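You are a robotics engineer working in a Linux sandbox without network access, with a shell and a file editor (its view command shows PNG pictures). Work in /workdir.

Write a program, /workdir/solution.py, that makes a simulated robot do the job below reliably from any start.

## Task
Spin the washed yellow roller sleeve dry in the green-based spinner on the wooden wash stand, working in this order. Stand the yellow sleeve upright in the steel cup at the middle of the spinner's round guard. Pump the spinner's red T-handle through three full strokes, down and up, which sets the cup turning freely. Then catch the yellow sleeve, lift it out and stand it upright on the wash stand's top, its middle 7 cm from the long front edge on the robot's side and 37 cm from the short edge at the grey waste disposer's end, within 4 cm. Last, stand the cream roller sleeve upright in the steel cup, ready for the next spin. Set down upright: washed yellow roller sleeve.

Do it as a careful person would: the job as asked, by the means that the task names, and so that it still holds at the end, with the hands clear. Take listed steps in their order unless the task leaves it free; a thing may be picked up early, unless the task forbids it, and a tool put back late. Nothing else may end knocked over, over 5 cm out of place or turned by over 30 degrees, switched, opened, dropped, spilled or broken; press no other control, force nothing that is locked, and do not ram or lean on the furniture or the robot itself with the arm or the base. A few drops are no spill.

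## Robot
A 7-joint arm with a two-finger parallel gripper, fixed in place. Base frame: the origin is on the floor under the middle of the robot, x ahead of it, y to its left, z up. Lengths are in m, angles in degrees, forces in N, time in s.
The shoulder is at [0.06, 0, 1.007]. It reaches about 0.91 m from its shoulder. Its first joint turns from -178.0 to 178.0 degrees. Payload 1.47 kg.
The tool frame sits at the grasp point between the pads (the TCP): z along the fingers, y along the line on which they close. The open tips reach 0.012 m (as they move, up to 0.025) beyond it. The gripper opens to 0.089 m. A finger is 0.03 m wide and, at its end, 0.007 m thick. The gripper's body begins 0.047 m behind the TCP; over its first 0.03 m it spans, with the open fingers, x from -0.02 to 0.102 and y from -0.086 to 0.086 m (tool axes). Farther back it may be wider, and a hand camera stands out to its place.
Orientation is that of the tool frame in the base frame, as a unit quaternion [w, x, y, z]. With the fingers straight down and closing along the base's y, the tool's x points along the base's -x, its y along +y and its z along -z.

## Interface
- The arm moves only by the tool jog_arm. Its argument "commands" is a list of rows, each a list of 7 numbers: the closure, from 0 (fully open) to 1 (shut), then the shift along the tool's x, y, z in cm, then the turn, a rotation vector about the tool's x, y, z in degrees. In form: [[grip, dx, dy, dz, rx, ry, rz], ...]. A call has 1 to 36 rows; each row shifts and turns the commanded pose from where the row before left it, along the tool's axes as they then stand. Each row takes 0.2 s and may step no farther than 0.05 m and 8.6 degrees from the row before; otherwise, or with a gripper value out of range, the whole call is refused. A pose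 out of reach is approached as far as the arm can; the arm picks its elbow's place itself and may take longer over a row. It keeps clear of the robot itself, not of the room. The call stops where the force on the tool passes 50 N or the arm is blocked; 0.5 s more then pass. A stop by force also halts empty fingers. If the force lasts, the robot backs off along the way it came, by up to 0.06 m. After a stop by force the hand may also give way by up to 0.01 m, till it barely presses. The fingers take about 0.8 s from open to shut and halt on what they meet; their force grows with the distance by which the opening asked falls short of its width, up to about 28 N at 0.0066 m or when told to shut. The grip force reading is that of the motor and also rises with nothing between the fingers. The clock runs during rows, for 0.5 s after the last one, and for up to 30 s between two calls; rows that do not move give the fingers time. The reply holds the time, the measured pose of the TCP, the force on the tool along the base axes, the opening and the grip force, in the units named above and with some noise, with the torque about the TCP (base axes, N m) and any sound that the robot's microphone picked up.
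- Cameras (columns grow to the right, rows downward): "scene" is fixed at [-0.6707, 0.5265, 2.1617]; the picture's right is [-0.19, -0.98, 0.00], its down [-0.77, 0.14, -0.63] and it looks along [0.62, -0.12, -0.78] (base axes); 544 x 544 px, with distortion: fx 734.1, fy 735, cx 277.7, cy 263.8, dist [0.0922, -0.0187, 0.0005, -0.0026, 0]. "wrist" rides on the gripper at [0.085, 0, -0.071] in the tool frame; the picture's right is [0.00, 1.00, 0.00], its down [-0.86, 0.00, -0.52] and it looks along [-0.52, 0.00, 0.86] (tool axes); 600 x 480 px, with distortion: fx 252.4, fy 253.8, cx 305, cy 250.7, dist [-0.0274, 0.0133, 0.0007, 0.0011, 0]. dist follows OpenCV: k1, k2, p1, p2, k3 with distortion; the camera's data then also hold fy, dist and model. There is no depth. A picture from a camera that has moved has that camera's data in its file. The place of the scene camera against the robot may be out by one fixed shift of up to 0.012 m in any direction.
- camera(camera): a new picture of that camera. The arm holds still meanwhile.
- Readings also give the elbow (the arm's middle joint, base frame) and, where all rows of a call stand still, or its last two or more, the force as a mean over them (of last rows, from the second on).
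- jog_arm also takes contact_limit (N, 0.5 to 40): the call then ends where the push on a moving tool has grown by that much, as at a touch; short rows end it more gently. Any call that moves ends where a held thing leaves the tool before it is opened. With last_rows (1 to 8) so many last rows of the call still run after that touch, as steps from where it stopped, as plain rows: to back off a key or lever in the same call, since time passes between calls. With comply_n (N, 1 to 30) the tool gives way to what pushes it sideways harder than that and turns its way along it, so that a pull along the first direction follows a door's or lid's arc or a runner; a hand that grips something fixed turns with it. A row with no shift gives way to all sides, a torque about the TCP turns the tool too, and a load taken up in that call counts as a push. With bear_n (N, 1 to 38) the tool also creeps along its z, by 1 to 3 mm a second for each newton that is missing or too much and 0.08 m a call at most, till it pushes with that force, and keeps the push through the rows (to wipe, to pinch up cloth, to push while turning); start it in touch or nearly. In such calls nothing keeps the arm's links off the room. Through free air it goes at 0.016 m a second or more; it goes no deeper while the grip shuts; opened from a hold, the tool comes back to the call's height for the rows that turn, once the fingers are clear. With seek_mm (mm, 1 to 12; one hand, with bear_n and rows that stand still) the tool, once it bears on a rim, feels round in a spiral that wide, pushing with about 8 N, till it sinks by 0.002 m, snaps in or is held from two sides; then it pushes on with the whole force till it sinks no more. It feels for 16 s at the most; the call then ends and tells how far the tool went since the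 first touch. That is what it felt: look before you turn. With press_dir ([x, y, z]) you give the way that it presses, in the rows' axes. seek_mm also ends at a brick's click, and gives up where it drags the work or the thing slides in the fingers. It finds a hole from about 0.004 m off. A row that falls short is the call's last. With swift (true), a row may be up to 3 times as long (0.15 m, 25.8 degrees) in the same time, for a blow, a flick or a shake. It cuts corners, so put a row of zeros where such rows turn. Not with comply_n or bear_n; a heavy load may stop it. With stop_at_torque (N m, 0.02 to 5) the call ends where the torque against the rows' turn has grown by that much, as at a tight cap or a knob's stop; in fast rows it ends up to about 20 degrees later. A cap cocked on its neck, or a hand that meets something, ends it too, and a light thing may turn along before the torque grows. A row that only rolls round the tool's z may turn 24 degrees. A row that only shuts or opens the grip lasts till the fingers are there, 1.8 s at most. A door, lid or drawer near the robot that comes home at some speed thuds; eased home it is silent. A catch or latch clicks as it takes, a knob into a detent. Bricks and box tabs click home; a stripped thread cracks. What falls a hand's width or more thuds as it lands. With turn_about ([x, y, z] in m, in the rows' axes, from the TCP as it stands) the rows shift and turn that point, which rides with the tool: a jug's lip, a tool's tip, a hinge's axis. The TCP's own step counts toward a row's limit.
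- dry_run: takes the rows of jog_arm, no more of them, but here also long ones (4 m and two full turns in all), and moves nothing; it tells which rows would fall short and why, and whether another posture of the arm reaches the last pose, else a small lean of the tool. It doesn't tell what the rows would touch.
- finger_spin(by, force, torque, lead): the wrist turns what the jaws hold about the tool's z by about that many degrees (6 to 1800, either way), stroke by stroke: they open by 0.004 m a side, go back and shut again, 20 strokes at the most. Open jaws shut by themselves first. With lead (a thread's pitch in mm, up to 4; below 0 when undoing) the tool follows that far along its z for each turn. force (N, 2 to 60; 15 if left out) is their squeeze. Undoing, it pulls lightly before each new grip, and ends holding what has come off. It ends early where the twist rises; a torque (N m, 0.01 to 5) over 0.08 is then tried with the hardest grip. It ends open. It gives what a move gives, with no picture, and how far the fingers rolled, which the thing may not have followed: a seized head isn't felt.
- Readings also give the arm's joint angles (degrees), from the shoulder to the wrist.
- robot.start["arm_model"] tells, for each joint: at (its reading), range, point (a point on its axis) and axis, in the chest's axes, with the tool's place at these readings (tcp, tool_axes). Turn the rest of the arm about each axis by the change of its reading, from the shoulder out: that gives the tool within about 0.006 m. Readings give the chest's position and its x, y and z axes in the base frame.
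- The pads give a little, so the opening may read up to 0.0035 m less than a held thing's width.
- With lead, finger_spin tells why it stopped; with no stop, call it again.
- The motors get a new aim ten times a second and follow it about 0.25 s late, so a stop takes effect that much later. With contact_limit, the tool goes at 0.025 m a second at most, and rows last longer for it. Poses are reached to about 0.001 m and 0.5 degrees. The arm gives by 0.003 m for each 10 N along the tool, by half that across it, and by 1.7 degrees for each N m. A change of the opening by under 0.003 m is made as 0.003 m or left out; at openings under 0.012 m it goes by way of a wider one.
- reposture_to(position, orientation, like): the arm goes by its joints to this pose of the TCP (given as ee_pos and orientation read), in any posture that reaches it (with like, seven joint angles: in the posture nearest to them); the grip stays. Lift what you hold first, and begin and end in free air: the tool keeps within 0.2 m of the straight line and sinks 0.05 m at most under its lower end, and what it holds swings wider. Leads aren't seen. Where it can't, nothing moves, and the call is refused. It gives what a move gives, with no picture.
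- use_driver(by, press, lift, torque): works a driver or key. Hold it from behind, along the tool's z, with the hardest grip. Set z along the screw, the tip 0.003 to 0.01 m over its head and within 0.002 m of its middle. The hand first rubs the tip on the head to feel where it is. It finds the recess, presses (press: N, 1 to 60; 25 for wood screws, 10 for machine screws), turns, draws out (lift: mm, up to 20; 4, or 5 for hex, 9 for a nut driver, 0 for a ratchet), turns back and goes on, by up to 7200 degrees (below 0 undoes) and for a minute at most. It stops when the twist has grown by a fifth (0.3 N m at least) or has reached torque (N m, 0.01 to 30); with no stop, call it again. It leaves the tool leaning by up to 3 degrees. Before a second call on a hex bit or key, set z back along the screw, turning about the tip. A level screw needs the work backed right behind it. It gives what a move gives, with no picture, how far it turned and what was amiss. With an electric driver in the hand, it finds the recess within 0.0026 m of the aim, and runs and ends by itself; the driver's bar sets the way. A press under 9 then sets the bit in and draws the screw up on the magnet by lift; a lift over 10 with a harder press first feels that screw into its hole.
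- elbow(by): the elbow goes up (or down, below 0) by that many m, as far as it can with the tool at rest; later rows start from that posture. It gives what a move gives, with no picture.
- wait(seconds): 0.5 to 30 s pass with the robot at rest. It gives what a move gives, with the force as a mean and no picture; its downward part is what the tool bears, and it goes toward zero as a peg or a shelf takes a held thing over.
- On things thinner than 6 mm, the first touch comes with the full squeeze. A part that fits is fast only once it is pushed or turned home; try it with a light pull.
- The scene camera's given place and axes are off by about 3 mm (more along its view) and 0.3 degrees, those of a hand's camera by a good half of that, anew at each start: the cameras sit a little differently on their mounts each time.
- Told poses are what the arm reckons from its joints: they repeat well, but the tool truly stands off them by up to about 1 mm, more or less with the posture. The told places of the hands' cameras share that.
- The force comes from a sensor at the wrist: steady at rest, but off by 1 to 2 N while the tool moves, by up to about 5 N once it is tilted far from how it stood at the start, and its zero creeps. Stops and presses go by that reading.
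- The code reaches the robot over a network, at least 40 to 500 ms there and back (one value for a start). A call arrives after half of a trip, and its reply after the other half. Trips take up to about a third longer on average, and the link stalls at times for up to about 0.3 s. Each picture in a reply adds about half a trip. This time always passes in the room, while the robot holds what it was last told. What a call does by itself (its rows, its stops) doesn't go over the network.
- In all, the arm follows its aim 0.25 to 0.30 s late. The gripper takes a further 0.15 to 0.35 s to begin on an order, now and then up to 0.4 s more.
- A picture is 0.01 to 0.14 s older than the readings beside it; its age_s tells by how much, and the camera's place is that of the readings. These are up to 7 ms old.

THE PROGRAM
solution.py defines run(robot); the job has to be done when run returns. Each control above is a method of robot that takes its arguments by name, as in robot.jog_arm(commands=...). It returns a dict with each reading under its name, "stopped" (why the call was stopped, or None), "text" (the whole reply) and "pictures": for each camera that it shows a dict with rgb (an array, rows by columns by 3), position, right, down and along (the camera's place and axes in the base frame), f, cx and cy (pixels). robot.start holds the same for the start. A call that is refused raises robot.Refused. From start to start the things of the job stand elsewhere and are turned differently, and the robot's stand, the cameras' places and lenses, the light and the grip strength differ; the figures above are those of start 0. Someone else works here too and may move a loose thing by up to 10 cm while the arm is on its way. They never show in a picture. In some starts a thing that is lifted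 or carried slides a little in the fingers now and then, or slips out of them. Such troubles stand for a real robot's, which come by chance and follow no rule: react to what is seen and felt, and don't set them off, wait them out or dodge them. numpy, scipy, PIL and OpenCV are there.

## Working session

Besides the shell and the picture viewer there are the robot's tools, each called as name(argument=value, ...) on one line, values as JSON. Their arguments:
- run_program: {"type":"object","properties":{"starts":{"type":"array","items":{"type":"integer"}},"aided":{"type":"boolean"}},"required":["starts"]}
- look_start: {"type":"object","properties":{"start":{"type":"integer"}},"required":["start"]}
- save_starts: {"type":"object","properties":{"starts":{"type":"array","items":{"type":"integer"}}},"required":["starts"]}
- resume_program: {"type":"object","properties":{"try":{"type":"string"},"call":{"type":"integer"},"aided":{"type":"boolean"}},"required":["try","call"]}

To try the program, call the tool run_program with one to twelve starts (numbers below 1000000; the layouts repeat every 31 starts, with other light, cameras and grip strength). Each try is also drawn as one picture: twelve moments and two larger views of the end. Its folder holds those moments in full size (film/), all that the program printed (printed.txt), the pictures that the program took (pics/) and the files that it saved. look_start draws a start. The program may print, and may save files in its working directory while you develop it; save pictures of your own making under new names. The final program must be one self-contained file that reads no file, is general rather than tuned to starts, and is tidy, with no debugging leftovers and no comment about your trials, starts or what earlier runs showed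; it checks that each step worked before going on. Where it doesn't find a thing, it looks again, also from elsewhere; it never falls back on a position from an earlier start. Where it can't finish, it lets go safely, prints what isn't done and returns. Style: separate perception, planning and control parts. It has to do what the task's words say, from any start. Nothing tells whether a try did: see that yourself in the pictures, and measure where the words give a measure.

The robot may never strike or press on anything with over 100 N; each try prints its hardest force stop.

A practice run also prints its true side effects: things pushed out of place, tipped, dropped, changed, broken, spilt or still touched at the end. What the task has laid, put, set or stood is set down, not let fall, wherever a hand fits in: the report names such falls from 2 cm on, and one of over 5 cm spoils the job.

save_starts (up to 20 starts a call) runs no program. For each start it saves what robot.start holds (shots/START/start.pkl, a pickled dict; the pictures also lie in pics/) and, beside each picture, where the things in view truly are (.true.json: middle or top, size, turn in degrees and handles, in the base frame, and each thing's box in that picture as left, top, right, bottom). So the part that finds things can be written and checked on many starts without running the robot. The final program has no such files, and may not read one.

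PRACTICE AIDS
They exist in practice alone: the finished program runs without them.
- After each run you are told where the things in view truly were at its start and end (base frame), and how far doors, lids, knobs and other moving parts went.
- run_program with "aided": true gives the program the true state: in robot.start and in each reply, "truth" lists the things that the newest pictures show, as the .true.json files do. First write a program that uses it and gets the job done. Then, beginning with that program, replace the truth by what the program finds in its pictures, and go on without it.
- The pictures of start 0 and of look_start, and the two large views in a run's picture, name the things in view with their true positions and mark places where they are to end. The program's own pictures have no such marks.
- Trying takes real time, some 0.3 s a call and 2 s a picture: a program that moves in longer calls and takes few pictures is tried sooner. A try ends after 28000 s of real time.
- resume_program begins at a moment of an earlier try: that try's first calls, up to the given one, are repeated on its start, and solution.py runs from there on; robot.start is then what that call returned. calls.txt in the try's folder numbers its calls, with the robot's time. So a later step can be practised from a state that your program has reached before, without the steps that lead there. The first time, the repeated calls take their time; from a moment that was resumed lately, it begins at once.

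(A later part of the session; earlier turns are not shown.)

View /workdir/runs/013_start5/film.png

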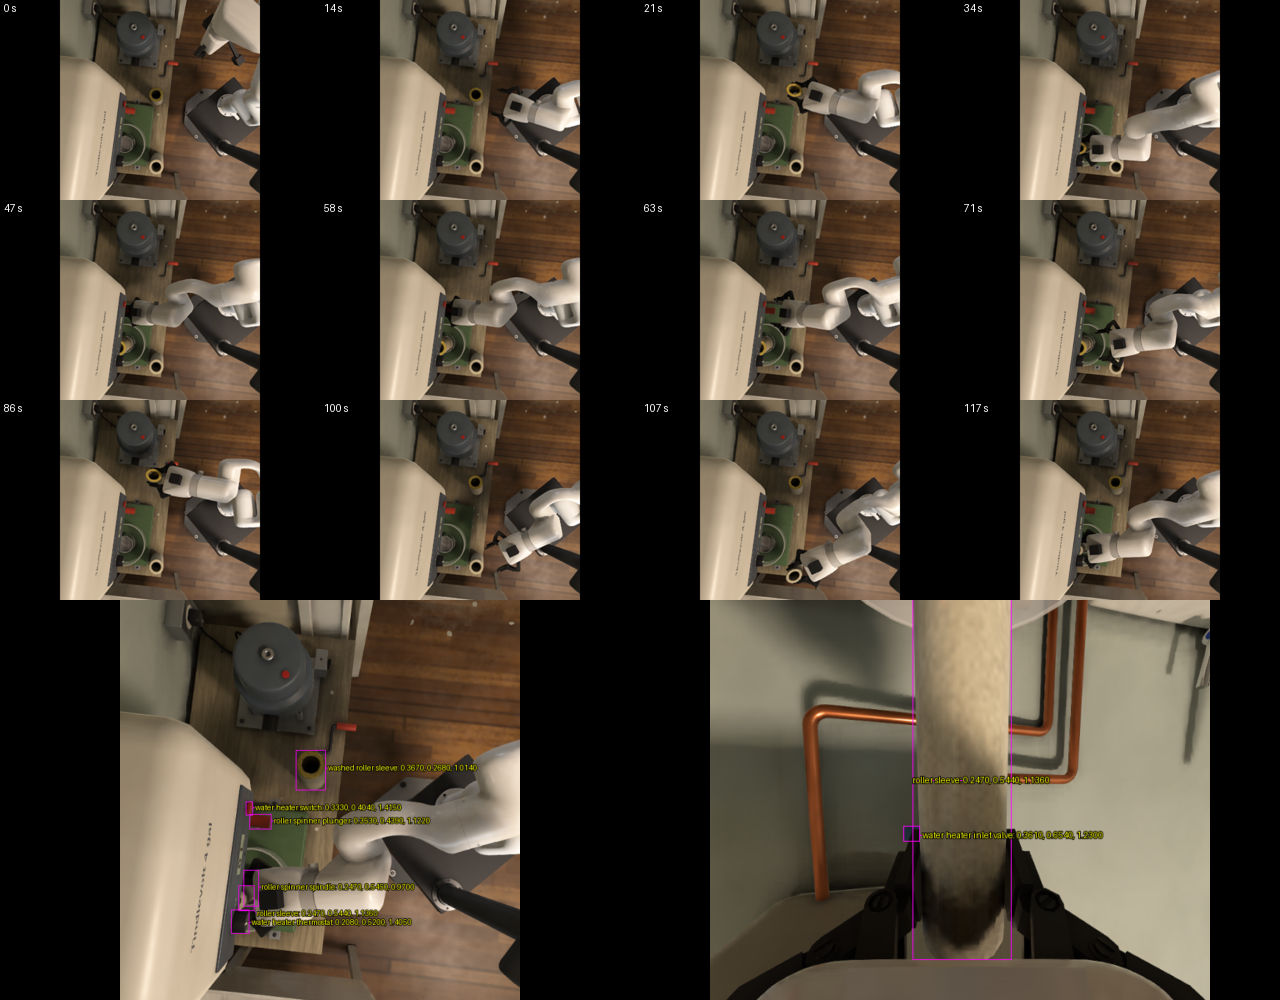

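```bash
cd /workdir/dev && cat src/a_head.py src/c_plan.py
```

```text
"""Spin the yellow roller sleeve dry, stand it on the wash stand and load the cream one.

Lengths are in m and poses are 4 x 4 matrices. Unless a name says otherwise they are in
the wash stand's frame: its origin is on the floor under the middle of the top, x points
to the waste disposer's end, y to the wall and z up.
"""
from typing import NamedTuple, Optional

import cv2
import numpy as np
from scipy.optimize import least_squares
from scipy.spatial.transform import Rotation

# ======================================================================================
# Measures of the things, and geometry
# ======================================================================================

TOP_Z = 0.9
TOP_HALF = np.array([0.4, 0.2])
GOAL = np.array([TOP_HALF[0] - 0.37, 0.07 - TOP_HALF[1]])

BASE_X, BASE_Y, BASE_Z = (-0.345, -0.065), (-0.125, 0.085), 0.94
CUP = np.array([-0.25, -0.02])
CUP_RADIUS, CUP_FLOOR_Z, CUP_RIM_Z = 0.036, 0.952, 1.022
GUARD_RADIUS, GUARD_Z = 0.092, 1.04
HANDLE = np.array([-0.1, -0.02, 1.131])
HANDLE_RADIUS, HANDLE_HALF, STROKE = 0.012, 0.045, 0.08
BARREL_RADIUS, BARREL_Z = 0.013, 1.03
DISPOSER = np.array([0.24, -0.02])
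SLEEVE_RADIUS, SLEEVE_BORE, SLEEVE_HEIGHT = 0.027, 0.019, 0.228

OPEN_GAP = 0.089


class Unfinished(Exception):
    """A step of the job cannot be done."""


def pose(axes, place):
    """Poses from axes (..., 3, 3) and places (..., 3)."""
    shape = np.broadcast_shapes(np.shape(axes)[:-2], np.shape(place)[:-1])
    result = np.zeros(shape + (4, 4))
    result[..., :3, :3], result[..., :3, 3], result[..., 3, 3] = axes, place, 1
    return result


def turn(vector):
    """Rotation matrices from rotation vectors (..., 3)."""
    vector = np.asarray(vector, float)
    return Rotation.from_rotvec(vector.reshape(-1, 3)).as_matrix().reshape(vector.shape + (3,))


def turn_between(a, b):
    """Rotation vectors, in the axes of poses a, that turn a into b."""
    relative = np.swapaxes(a[..., :3, :3], -1, -2) @ b[..., :3, :3]
    return Rotation.from_matrix(relative.reshape(-1, 3, 3)).as_rotvec().reshape(relative.shape[:-1])


def blend(a, b, share):
    """The poses a share of the straight way from a to b."""
    share = np.asarray(share, float)[..., None]
    return pose(a[..., :3, :3] @ turn(turn_between(a, b) * share),
                a[..., :3, 3] + (b[..., :3, 3] - a[..., :3, 3]) * share)


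def shifted(poses, by):
    return pose(poses[..., :3, :3], poses[..., :3, 3] + by)


def carry(frame, points):
    """Points given in a frame, in that frame's parent."""
    return points @ frame[:3, :3].T + frame[:3, 3]


def vectors(x, y, z):
    return np.stack(np.broadcast_arrays(x, y, z), -1).astype(float)


def floor_frame(x, y, yaw):
    return pose(turn([0, 0, yaw]), [x, y, 0])


# ======================================================================================
# Planning
# ======================================================================================

def box(x, y, z):
    """An upright solid: middle (3), half sizes (3) and the radius of its upright edges."""
    return [np.mean(x), np.mean(y), np.mean(z), np.ptp(x) / 2, np.ptp(y) / 2, np.ptp(z) / 2, 0]


def post(middle, radius, z):
    return [middle[0], middle[1], np.mean(z), 0, 0, np.ptp(z) / 2, radius]


def distance(points, solids):
    """From points (..., 3) to the nearest solid; 0 inside one."""
    x, y, z = np.moveaxis(points.astype(np.float32), -1, 0).copy()
    least = np.full(x.shape, 9, np.float32)
    for cx, cy, cz, hx, hy, hz, round_off in np.asarray(solids, np.float32):
        dx, dy = np.maximum(np.abs(x - cx) - hx, 0), np.maximum(np.abs(y - cy) - hy, 0)
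        flat = np.maximum(np.sqrt(dx * dx + dy * dy) - round_off, 0)
        tall = np.maximum(np.abs(z - cz) - hz, 0)
        np.minimum(least, flat * flat + tall * tall, out=least)
    return np.sqrt(least)


def sleeve_solid(place, foot_z=TOP_Z):
    return post(place, 0.03, (foot_z, foot_z + SLEEVE_HEIGHT))


HANDLE_SOLID = box(HANDLE[0] + np.array([-1, 1]) * HANDLE_RADIUS,
                   HANDLE[1] + np.array([-1, 1]) * HANDLE_HALF,
                   HANDLE[2] + np.array([-1, 1]) * HANDLE_RADIUS)
PLUNGER = [HANDLE_SOLID, post(HANDLE, BARREL_RADIUS, (TOP_Z, HANDLE[2]))]
FURNITURE = [
    box((-0.4, 0.4), (-0.2, 0.2), (0, TOP_Z + 0.015)),           # stand, with the tools on it
    box(BASE_X, BASE_Y, (TOP_Z, BASE_Z)),
    post(CUP, GUARD_RADIUS + 0.001, (TOP_Z, GUARD_Z)),
    post(DISPOSER, 0.1, (TOP_Z, 1.18)),
    box((0.1, 0.2), (-0.045, 0.005), (0.97, 1.03)),              # the disposer's outlet
    box((-0.355, -0.045), (-0.058, 0.22), (1.337, 1.8)),         # water heater
    box((-0.28, -0.24), (-0.08, 0), (1.385, 1.425)),             # its knob
    box((-0.105, -0.075), (-0.068, 0), (1.395, 1.435)),          # its switch
    box((-2, 2), (0.15, 1), (0, 3)),                             # wall and pipes
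    box((0.4, 2), (-0.2, 1), (0, 3)),                            # side wall, behind the doorway
    box((0.4, 2), (-2, -1.07), (0, 3)),                          # and before it
    box((0.58, 2), (-0.28, 0), (0, 3)),                          # open door
    box((-1.2, -0.46), (-0.45, 0.2), (0, 0.92)),                 # sink
    box((-0.9, -0.55), (-0.1, 0.2), (0, 1.3)),                   # tap
]

# The robot's own stand, mast and head, in its base frame.
ROBOT_BODY = [post((-0.11, 0.175), 0.035, (0.7, 1.55)), box((-0.14, -0.02), (0.07, 0.28), (1.48, 1.6)),
              box((-0.16, 0.165), (-0.13, 0.235), (0, 0.745)), post((0.06, 0), 0.055, (0.7, 0.95))]

# The arm's links with all joints at zero, from the shoulder: joint, two ends and radius.
LINKS = [(0, (0, -0.075, 0), (0, 0.075, 0), 0.053),
         (1, (0, 0.07, 0.03), (0, 0, 0.17), 0.052),
         (2, (0, 0, 0.17), (0.04, -0.06, 0.28), 0.05),
         (2, (0.0525, -0.07, 0.293), (0.0525, 0.075, 0.293), 0.052),
         (3, (0.0525, 0.075, 0.293), (-0.025, 0.06, 0.36), 0.047),
         (3, (-0.025, 0.06, 0.36), (-0.025, 0, 0.43), 0.047),
         (4, (-0.025, 0, 0.43), (-0.025, -0.055, 0.58), 0.043),
         (4, (-0.025, -0.055, 0.6355), (-0.025, 0.025, 0.6355), 0.045),
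         (5, (-0.025, 0, 0.6355), (-0.101, 0, 0.6355), 0.047),
         (5, (-0.101, 0, 0.6355), (-0.101, 0, 0.68), 0.041)]
HAND_HULL = np.array([(0, -0.045, -0.005, 0.025), (0, 0.045, -0.005, 0.025), (0, -0.05, -0.06, 0.038),
                      (0, 0.05, -0.06, 0.038), (-0.005, 0, -0.11, 0.055), (0, 0, -0.16, 0.043),
                      (0.085, 0, -0.085, 0.025)])


def hand_spheres(gap):
    """The hand as spheres (x, y, z, radius) in the tool frame."""
    spheres = [(0, 0, -0.15, 0.042), (0, 0, -0.185, 0.042), (0, 0, -0.22, 0.042),
               (-0.04, 0, -0.095, 0.02), (-0.04, 0, -0.115, 0.02),
               (0.088, 0, -0.083, 0.021), (0.065, 0, -0.102, 0.01), (0.048, 0, -0.115, 0.01)]
    tip = 0.025 - 0.013 * (gap / OPEN_GAP) ** 2 - 0.006
    for side in (-1, 1):
        y = side * gap / 2
        spheres += [(x, y + side * 0.004, z, 0.008) for x in (-0.009, 0.009) for z in (tip, tip - 0.022)]
        spheres += [(0, y + side * 0.014, -0.04, 0.018), (0, y + side * 0.02, -0.06, 0.02),
                    (0, side * 0.055, -0.085, 0.015), (0, side * 0.015, -0.125, 0.037)]
        spheres += [(0, side * y, -0.069, 0.023) for y in (0.012, 0.035)]
        spheres += [(0, side * y, -0.095, 0.03) for y in (0.01, 0.028)]
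    return np.array(spheres)


def sleeve_spheres(sleeve):
    """A sleeve with this pose (origin at its foot, z along it) as spheres."""
    around = np.arange(8) * np.pi / 4
    ends = [vectors(0.026 * np.cos(around), 0.026 * np.sin(around), z) for z in (0.004, SLEEVE_HEIGHT - 0.004)]
    core = vectors(0, 0, np.linspace(0.03, SLEEVE_HEIGHT - 0.03, 7))
    return np.column_stack([carry(sleeve, np.concatenate(ends + [core])), [0.004] * 16 + [0.03] * 7])


OPEN_HAND = hand_spheres(OPEN_GAP)


def tool_room(starts, ends, spheres, solids):
    """The least room that spheres which ride on the tool have on straight moves."""
    far = np.linalg.norm(ends[:, :3, 3] - starts[:, :3, 3], axis=1).max()
    wide = np.linalg.norm(turn_between(starts, ends), axis=1).max()
    shares = np.linspace(0, 1, int(np.ceil(max(far / 0.02, wide / 0.15))) + 1)
    poses = blend(starts[:, None], ends[:, None], shares)
    middles = spheres[:, :3] @ np.swapaxes(poses[..., :3, :3], -1, -2) + poses[..., None, :3, 3]
    return (distance(middles, solids) - spheres[:, 3]).min((1, 2))


class Arm:
    """The arm's kinematics and bulk, in the base frame, for many postures (n, 7) at once."""

    def __init__(self, start):
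        model = start["arm_model"]
        chest = pose(np.array(start["chest axes"]).T, start["chest position"])
        self.at, self.limits = np.radians(model["at"]), np.radians(model["range"])
        self.points = carry(chest, np.array(model["point"]))
        axes = np.array(model["axis"]) @ chest[:3, :3].T
        self.axes = axes / np.linalg.norm(axes, axis=1, keepdims=True)
        self.cross = np.cross(np.eye(3), self.axes[:, None])
        tool_axes = Rotation.from_matrix(np.array(model["tool_axes"]).T).as_matrix()
        self.tool = chest @ pose(tool_axes, model["tcp"])

        upright = np.linalg.inv(self.links(np.zeros((1, 7)))[0])
        spheres = [(link, *carry(upright[link], self.points[0] + middle), radius)
                   for link, a, b, radius in LINKS
                   for middle in np.linspace(a, b, int(np.linalg.norm(np.subtract(a, b)) / 0.055) + 2)]
        spheres += [(6, *carry(self.tool, sphere[:3]), sphere[3]) for sphere in HAND_HULL]
        spheres = np.array(spheres)
        self.link, self.middles, self.radii = spheres[:, 0].astype(int), spheres[:, 1:4], spheres[:, 4]
        self.pairs = np.nonzero(self.link[None] - np.maximum(self.link[:, None], 1) >= 3)

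    def links(self, joints):
        """How each link has moved from where it stood at the model's readings."""
        change = (joints - self.at)[..., None, None]
        axes = np.eye(3) + np.sin(change) * self.cross + (1 - np.cos(change)) * (self.cross @ self.cross)
        moves = pose(axes, self.points - np.einsum("nkij,kj->nki", axes, self.points))
        for k in range(1, 7):
            moves[:, k] = moves[:, k - 1] @ moves[:, k]
        return moves

    def track(self, joints, goals):
        """The smallest joint step that takes the tool to nearby goals, as jogging does."""
        for _ in range(2):
            moves = self.links(joints)
            tool = moves[:, 6] @ self.tool
            axes = np.einsum("nkij,kj->nki", moves[..., :3, :3], self.axes)
            points = np.einsum("nkij,kj->nki", moves[..., :3, :3], self.points) + moves[..., :3, 3]
            effect = np.concatenate([np.cross(axes, tool[:, None, :3, 3] - points), axes], 2)
            twist = np.cross(tool[:, :3, :3], goals[:, :3, :3], axis=1).sum(2) / 2
            error = np.concatenate([goals[:, :3, 3] - tool[:, :3, 3], twist], 1)
            gram = np.swapaxes(effect, 1, 2) @ effect + 2e-5 * np.eye(6)
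            joints = joints + (effect @ np.linalg.solve(gram, error[..., None]))[..., 0]
        return joints, np.linalg.norm(error[:, :3], axis=1)

    def spheres(self, joints):
        moves = self.links(joints)[:, self.link]
        return np.einsum("nkij,kj->nki", moves[..., :3, :3], self.middles) + moves[..., :3, 3]

    def own_room(self, middles):
        """The least room between the arm's parts, and between them and the robot's body."""
        a, b = self.pairs
        middles = middles.astype(np.float32)
        square = (middles ** 2).sum(2)
        apart = square[:, a] + square[:, b] - 2 * (middles @ np.swapaxes(middles, 1, 2))[:, a, b]
        moving = self.link >= 2
        return np.minimum((np.sqrt(np.abs(apart)) - self.radii[a] - self.radii[b]).min(1),
                          (distance(middles[:, moving], ROBOT_BODY) - self.radii[moving]).min(1))


class Stage(NamedTuple):
    """A free move of the tool, and after it one of the routes (n, k, 4, 4)."""
    routes: np.ndarray
    merits: np.ndarray
    solids: list
    held: Optional[np.ndarray] = None      # the pose of a carried sleeve in the tool frame


class Branches:
    """States of the arm that a search has reached, with the poses that lead there."""

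    def __init__(self):
        self.joints, self.poses = np.zeros((0, 7)), np.zeros((0, 4, 4))
        self.grades, self.costs, self.ways = np.zeros(0), np.zeros(0), []

    def add(self, joints, poses, grades, costs, ways):
        self.joints, self.poses = np.concatenate([self.joints, joints]), np.concatenate([self.poses, poses])
        self.grades, self.costs = np.append(self.grades, grades), np.append(self.costs, costs)
        self.ways += ways

    def promise(self):
        """Scores that favour states with good grades, short ways and few others like them."""
        cells = np.round(np.column_stack([self.poses[:, :3, 3] / 0.12, self.joints[:, 2::2] / 0.7]))
        _, cell, crowd = np.unique(cells, axis=0, return_inverse=True, return_counts=True)
        return 5 * self.grades - 0.1 * self.costs - np.log(crowd[cell.ravel()])


class Planner:
    """Finds straight tool moves that the arm can follow with room to spare.

    Moves are graded: 1 means all the room that is wished for, 0 a touch or a joint's limit.
    """
    ARM_ROOM, OWN_ROOM, JOINT_ROOM = 0.04, 0.025, np.radians(14)
    EMPTY_ROOM, CARRY_ROOM = 0.035, 0.025
    GOOD, USABLE, BATCH, ROUNDS = 0.85, 0.35, 200, 30

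    def __init__(self, arm, stand):
        self.arm, self.stand = arm, stand
        self.random = np.random.default_rng(0)

    def follow(self, joints, starts, ends, solids):
        """The postures at the end of straight moves, and the grades of these moves for the arm."""
        arm, joints = self.arm, joints.copy()
        grades = np.ones(len(joints))
        to_stand, links = np.linalg.inv(self.stand), arm.link < 6
        far = np.linalg.norm(ends[:, :3, 3] - starts[:, :3, 3], axis=1)
        wide = np.linalg.norm(turn_between(starts, ends), axis=1)
        steps = np.ceil(np.maximum(np.maximum(far / 0.03, wide / 0.13), 1))
        for step in range(1, int(steps.max()) + 1):
            live = np.nonzero((grades > 0.2) & (steps >= step))[0]
            if not len(live):
                break
            goals = self.stand @ blend(starts[live], ends[live], step / steps[live])
            moved, miss = arm.track(joints[live], goals)
            middles = arm.spheres(moved)
            room = distance(carry(to_stand, middles[:, links]), solids) - arm.radii[links]
            to_limit = np.minimum(moved - arm.limits[:, 0], arm.limits[:, 1] - moved)
            pace = np.abs(moved - joints[live]).max(1)
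            grades[live] = np.min([grades[live], room.min(1) / self.ARM_ROOM,
                                   arm.own_room(middles) / self.OWN_ROOM, to_limit.min(1) / self.JOINT_ROOM,
                                   (0.55 - pace) / 0.25, 2 - miss / 0.01], 0)
            joints[live] = moved
        return joints, grades

    def follow_routes(self, joints, routes, solids):
        """As follow, for routes (n, k, 4, 4) that the tool stands at the beginning of."""
        joints, grades = joints.copy(), np.ones(len(routes))
        for leg in range(routes.shape[1] - 1):
            live = np.nonzero(grades > 0.2)[0]
            if len(live):
                joints[live], got = self.follow(joints[live], routes[live, leg], routes[live, leg + 1], solids)
                grades[live] = np.minimum(grades[live], got)
        return joints, grades

    def travel(self, joints, starts, ends, stage):
        """As follow, for free moves, where the hand and its load need room too."""
        spheres, wished = OPEN_HAND, self.EMPTY_ROOM
        if stage.held is not None:
            spheres, wished = loaded_hand(stage.held), self.CARRY_ROOM
        joints, grades = self.follow(joints, starts, ends, stage.solids)
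        live = np.nonzero(grades > 0.2)[0]
        if len(live):
            starts, ends = starts[live], ends[live]
            wished = np.clip(tool_room(starts, starts, spheres, stage.solids), 0.01, wished)
            grades[live] = np.minimum(grades[live], tool_room(starts, ends, spheres, stage.solids) / wished)
        return joints, grades

    def draw(self, scores):
        weights = np.exp(scores - scores.max())
        return self.random.choice(len(scores), self.BATCH, p=weights / weights.sum())

    def try_routes(self, stage, tree, next_tree):
        nodes, picks = self.draw(tree.promise()), self.draw(6 * stage.merits)
        routes = stage.routes[picks]
        arrived, grades = self.travel(tree.joints[nodes], tree.poses[nodes], routes[:, 0], stage)
        costs = (tree.costs[nodes] + np.linalg.norm(arrived - tree.joints[nodes], axis=1)
                 + 8 * np.linalg.norm(np.diff(routes[:, :, :3, 3], axis=1), axis=2).sum(1))
        live = grades > self.USABLE
        arrived[live], got = self.follow_routes(arrived[live], routes[live], stage.solids)
        grades[live] = np.minimum(grades[live], got)
        keep = np.nonzero(grades > self.USABLE)[0]
        shortfall = stage.merits.max() - stage.merits[picks]
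        grades = np.min([grades, tree.grades[nodes], 1 - 1.5 * shortfall], 0)
        next_tree.add(arrived[keep], routes[keep, -1], grades[keep], (costs + 10 * shortfall)[keep],
                      [tree.ways[nodes[k]] + [routes[k]] for k in keep])

    def grow(self, stage, tree):
        """Adds random moves, which lead round things and also shift the arm's posture."""
        random, count = self.random, self.BATCH
        nodes = self.draw(tree.promise())
        vias = blend(tree.poses[nodes], stage.routes[self.draw(6 * stage.merits), 0], random.uniform(0, 1, count))
        if stage.held is None:
            vias[:, :3, :3] = vias[:, :3, :3] @ turn(random.normal(0, [0.45, 0.45, 1.0], (count, 3)))
            vias[:, :3, 3] += random.normal(0, 0.1, (count, 3))
            vias[:, 2, 3] = np.maximum(vias[:, 2, 3], 1.1)
        else:
            vias[:, :3, :3] = turn(vectors(0, 0, random.normal(0, 0.35, count))) @ vias[:, :3, :3]
            vias[:, :3, 3] += random.normal(0, 0.05, (count, 3))
            level = random.random(count) < 0.5
            vias[level, 2, 3] = tree.poses[nodes[level], 2, 3]
        arrived, grades = self.travel(tree.joints[nodes], tree.poses[nodes], vias, stage)
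        spheres = OPEN_HAND if stage.held is None else loaded_hand(stage.held)
        grades = np.min([grades, tree.grades[nodes], tool_room(vias, vias, spheres, stage.solids) / 0.025], 0)
        keep = np.nonzero(grades > self.USABLE)[0]
        costs = tree.costs[nodes] + 1 + np.linalg.norm(arrived - tree.joints[nodes], axis=1)
        tree.add(arrived[keep], vias[keep], grades[keep], costs[keep],
                 [tree.ways[nodes[k]] + [vias[k]] for k in keep])

    def plan(self, joints, tool, stages):
        """For each stage the poses of its free move and the chosen route."""
        trees = [Branches() for _ in range(len(stages) + 1)]
        trees[0].add(joints[None], tool[None], 1, 0, [[]])
        done = trees[-1]
        for round_ in range(self.ROUNDS):
            for stage, tree, next_tree in zip(stages, trees, trees[1:]):
                if tree.ways:
                    self.try_routes(stage, tree, next_tree)
                    self.grow(stage, tree)
            if done.ways and round_ > 0 and done.grades.max() > self.GOOD - 0.015 * round_:
                break
        if not done.ways:
            raise Unfinished("the arm has no clear way")
        best = np.argmax(done.grades - 0.015 * done.costs)
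        self.info = (round_, done.grades[best], done.costs[best])
        steps, way = [], []
        for item in done.ways[best]:
            if item.ndim == 2:
                way.append(item)
            else:
                steps.append((way, item))
                way = []
        return steps


def side_axes(pitch, yaw, camera_side=-1):
    """Tool axes that point at the wall, down by pitch and turned by yaw; camera below or above."""
    pitch, yaw = np.broadcast_arrays(np.radians(pitch), np.radians(yaw))
    ahead, up = vectors(-np.sin(yaw), np.cos(yaw), 0), np.array([0, 0, 1])
    z = ahead * np.cos(pitch)[..., None] - up * np.sin(pitch)[..., None]
    x = (ahead * np.sin(pitch)[..., None] + up * np.cos(pitch)[..., None]) * np.asarray(camera_side)[..., None]
    return np.stack([x, np.cross(z, x), z], -1)


GRIP_PITCH, GRIP_GAP = 25, 0.042
# The pose of a freshly gripped sleeve in the tool frame.
GRIP = np.linalg.inv(pose(side_axes(GRIP_PITCH, 0), [0, -0.006, 0.195]))
OVER_CUP_Z, OVER_GUARD_Z, OVER_SLEEVE_Z = CUP_RIM_Z + 0.016, GUARD_Z + 0.024, TOP_Z + SLEEVE_HEIGHT + 0.026


def loaded_hand(held):
    return np.concatenate([hand_spheres(GRIP_GAP), sleeve_spheres(held)])


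def holding(foot, yaw, held):
    """The tool's poses that stand a held sleeve upright with its foot there."""
    return pose(turn(vectors(0, 0, np.radians(yaw))), foot) @ np.linalg.inv(held)


def backed_off(poses, back, up):
    ahead = poses[..., :3, 2] * [1, 1, 0]
    ahead = ahead / np.linalg.norm(ahead, axis=-1, keepdims=True)
    return shifted(poses, vectors(0, 0, up) - ahead * np.asarray(back)[..., None])


def best_routes(poses, merits):
    keep = merits > merits.max() - 0.35
    return np.stack(poses, 1)[keep], merits[keep]


def table_routes(random, place, solids, held=GRIP):
    """Routes that take a sleeve off the top (before it, at it, lifted) and their merits."""
    count = 800
    yaw = random.uniform(-85, 85, count)
    at = holding([*place, TOP_Z], yaw, held)
    before = backed_off(at, random.uniform(0.07, 0.11, count), random.uniform(0.01, 0.09, count))
    lift = random.choice([TOP_Z + 0.06, OVER_GUARD_Z, OVER_SLEEVE_Z], count, p=[0.2, 0.4, 0.4]) - TOP_Z
    lifted = shifted(at, vectors(0, 0, lift))
    room = np.min([tool_room(before, at, OPEN_HAND, solids),
                   tool_room(at, lifted, hand_spheres(GRIP_GAP), solids),
                   tool_room(lifted, lifted, loaded_hand(held), solids)], 0)
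    return best_routes([before, at, lifted], np.minimum(room / 0.03, 1) - 0.05 * (yaw / 85) ** 2)


def cup_routes(random, solids, held=GRIP):
    """Routes that take a sleeve from the cup (before it, at it, above, beside, outside, lifted)."""
    count = 2500
    yaw = random.uniform(-60, 60, count)
    at = holding([*CUP, CUP_FLOOR_Z], yaw, held)
    before = backed_off(at, random.uniform(0.07, 0.12, count), random.uniform(0.02, 0.08, count))
    above = shifted(at, [0, 0, OVER_CUP_Z - CUP_FLOOR_Z])
    beside = backed_off(above, random.uniform(0.02, 0.035, count), OVER_GUARD_Z - OVER_CUP_Z)
    bearing, reach = random.uniform(-1.5, 1.5, count), random.uniform(0.05, 0.16, count)
    outer = shifted(beside, vectors(reach * np.sin(bearing), -reach * np.cos(bearing), 0))
    lifted = shifted(outer, vectors(0, 0, random.choice([0, OVER_SLEEVE_Z - OVER_GUARD_Z], count, p=[0.25, 0.75])))
    hand = hand_spheres(GRIP_GAP)
    room = np.min([tool_room(before, at, OPEN_HAND, solids), tool_room(at, above, hand, solids),
                   tool_room(above, beside, hand, solids),
                   tool_room(beside, outer, loaded_hand(held), solids),
                   tool_room(outer, lifted, loaded_hand(held), solids)], 0)
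    merits = np.minimum(room / 0.024, 1) - 0.05 * (yaw / 60) ** 2
    return best_routes([before, at, above, beside, outer, lifted], merits)


def pump_routes(random, solids):
    """Routes for the handle (before it, at it, pushed down, at it, before it) and their merits."""
    count = 3000
    pitch, tilt = random.uniform(40, 80, count), random.uniform(-10, 25, count)
    axes = turn(vectors(0, np.radians(tilt), 0)) @ side_axes(pitch, 0, random.choice([-1, 1], count))
    along = random.uniform(-0.012, 0.012, count)
    at = pose(axes, HANDLE + vectors(0, along, 0) - 0.006 * axes[:, :, 2])
    before, down = shifted(at, -0.07 * axes[:, :, 2]), shifted(at, [0, 0, -STROKE])
    room = np.minimum(tool_room(before, at, OPEN_HAND, solids),
                      tool_room(at, down, hand_spheres(2 * HANDLE_RADIUS), solids))
    merits = np.minimum(room / 0.025, 1) - 0.15 * (tilt / 25) ** 2 - 0.05 * (along / 0.012) ** 2
    return best_routes([before, at, down, at, before], merits)


def view_routes(random, camera, targets, solids, reach, elevation, azimuth=(-50, 50)):
    """Tool poses from which the hand's camera shows all the targets, and their merits."""
    count = 4000
    pitch, yaw = random.uniform(*elevation, count), random.uniform(*azimuth, count)
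    sight = side_axes(pitch, yaw)
    roll = random.choice([0, np.pi], count) + random.normal(0, 0.6, count)
    axes = sight @ turn(vectors(0, 0, roll)) @ turn(random.normal([0, 0.17, 0], [0.15, 0.15, 0], (count, 3)))
    middle = (targets.min(0) + targets.max(0)) / 2
    eyes = middle - sight[:, :, 2] * random.uniform(*reach, (count, 1))
    poses = pose(axes, eyes - axes @ camera[:3, 3])
    seen = (targets - eyes[:, None]) @ (axes @ camera[:3, :3])
    right, down = seen[..., 0] / seen[..., 2], seen[..., 1] / seen[..., 2]
    poses = poses[((seen[..., 2] > 0) & (np.abs(right) < 1.05) & (down > -0.9) & (down < 0.15)).all(1)]
    if not len(poses):
        raise Unfinished("the hand's camera has no place to look from")
    return best_routes([poses], np.minimum(tool_room(poses, poses, OPEN_HAND, solids) / 0.04, 1))
```

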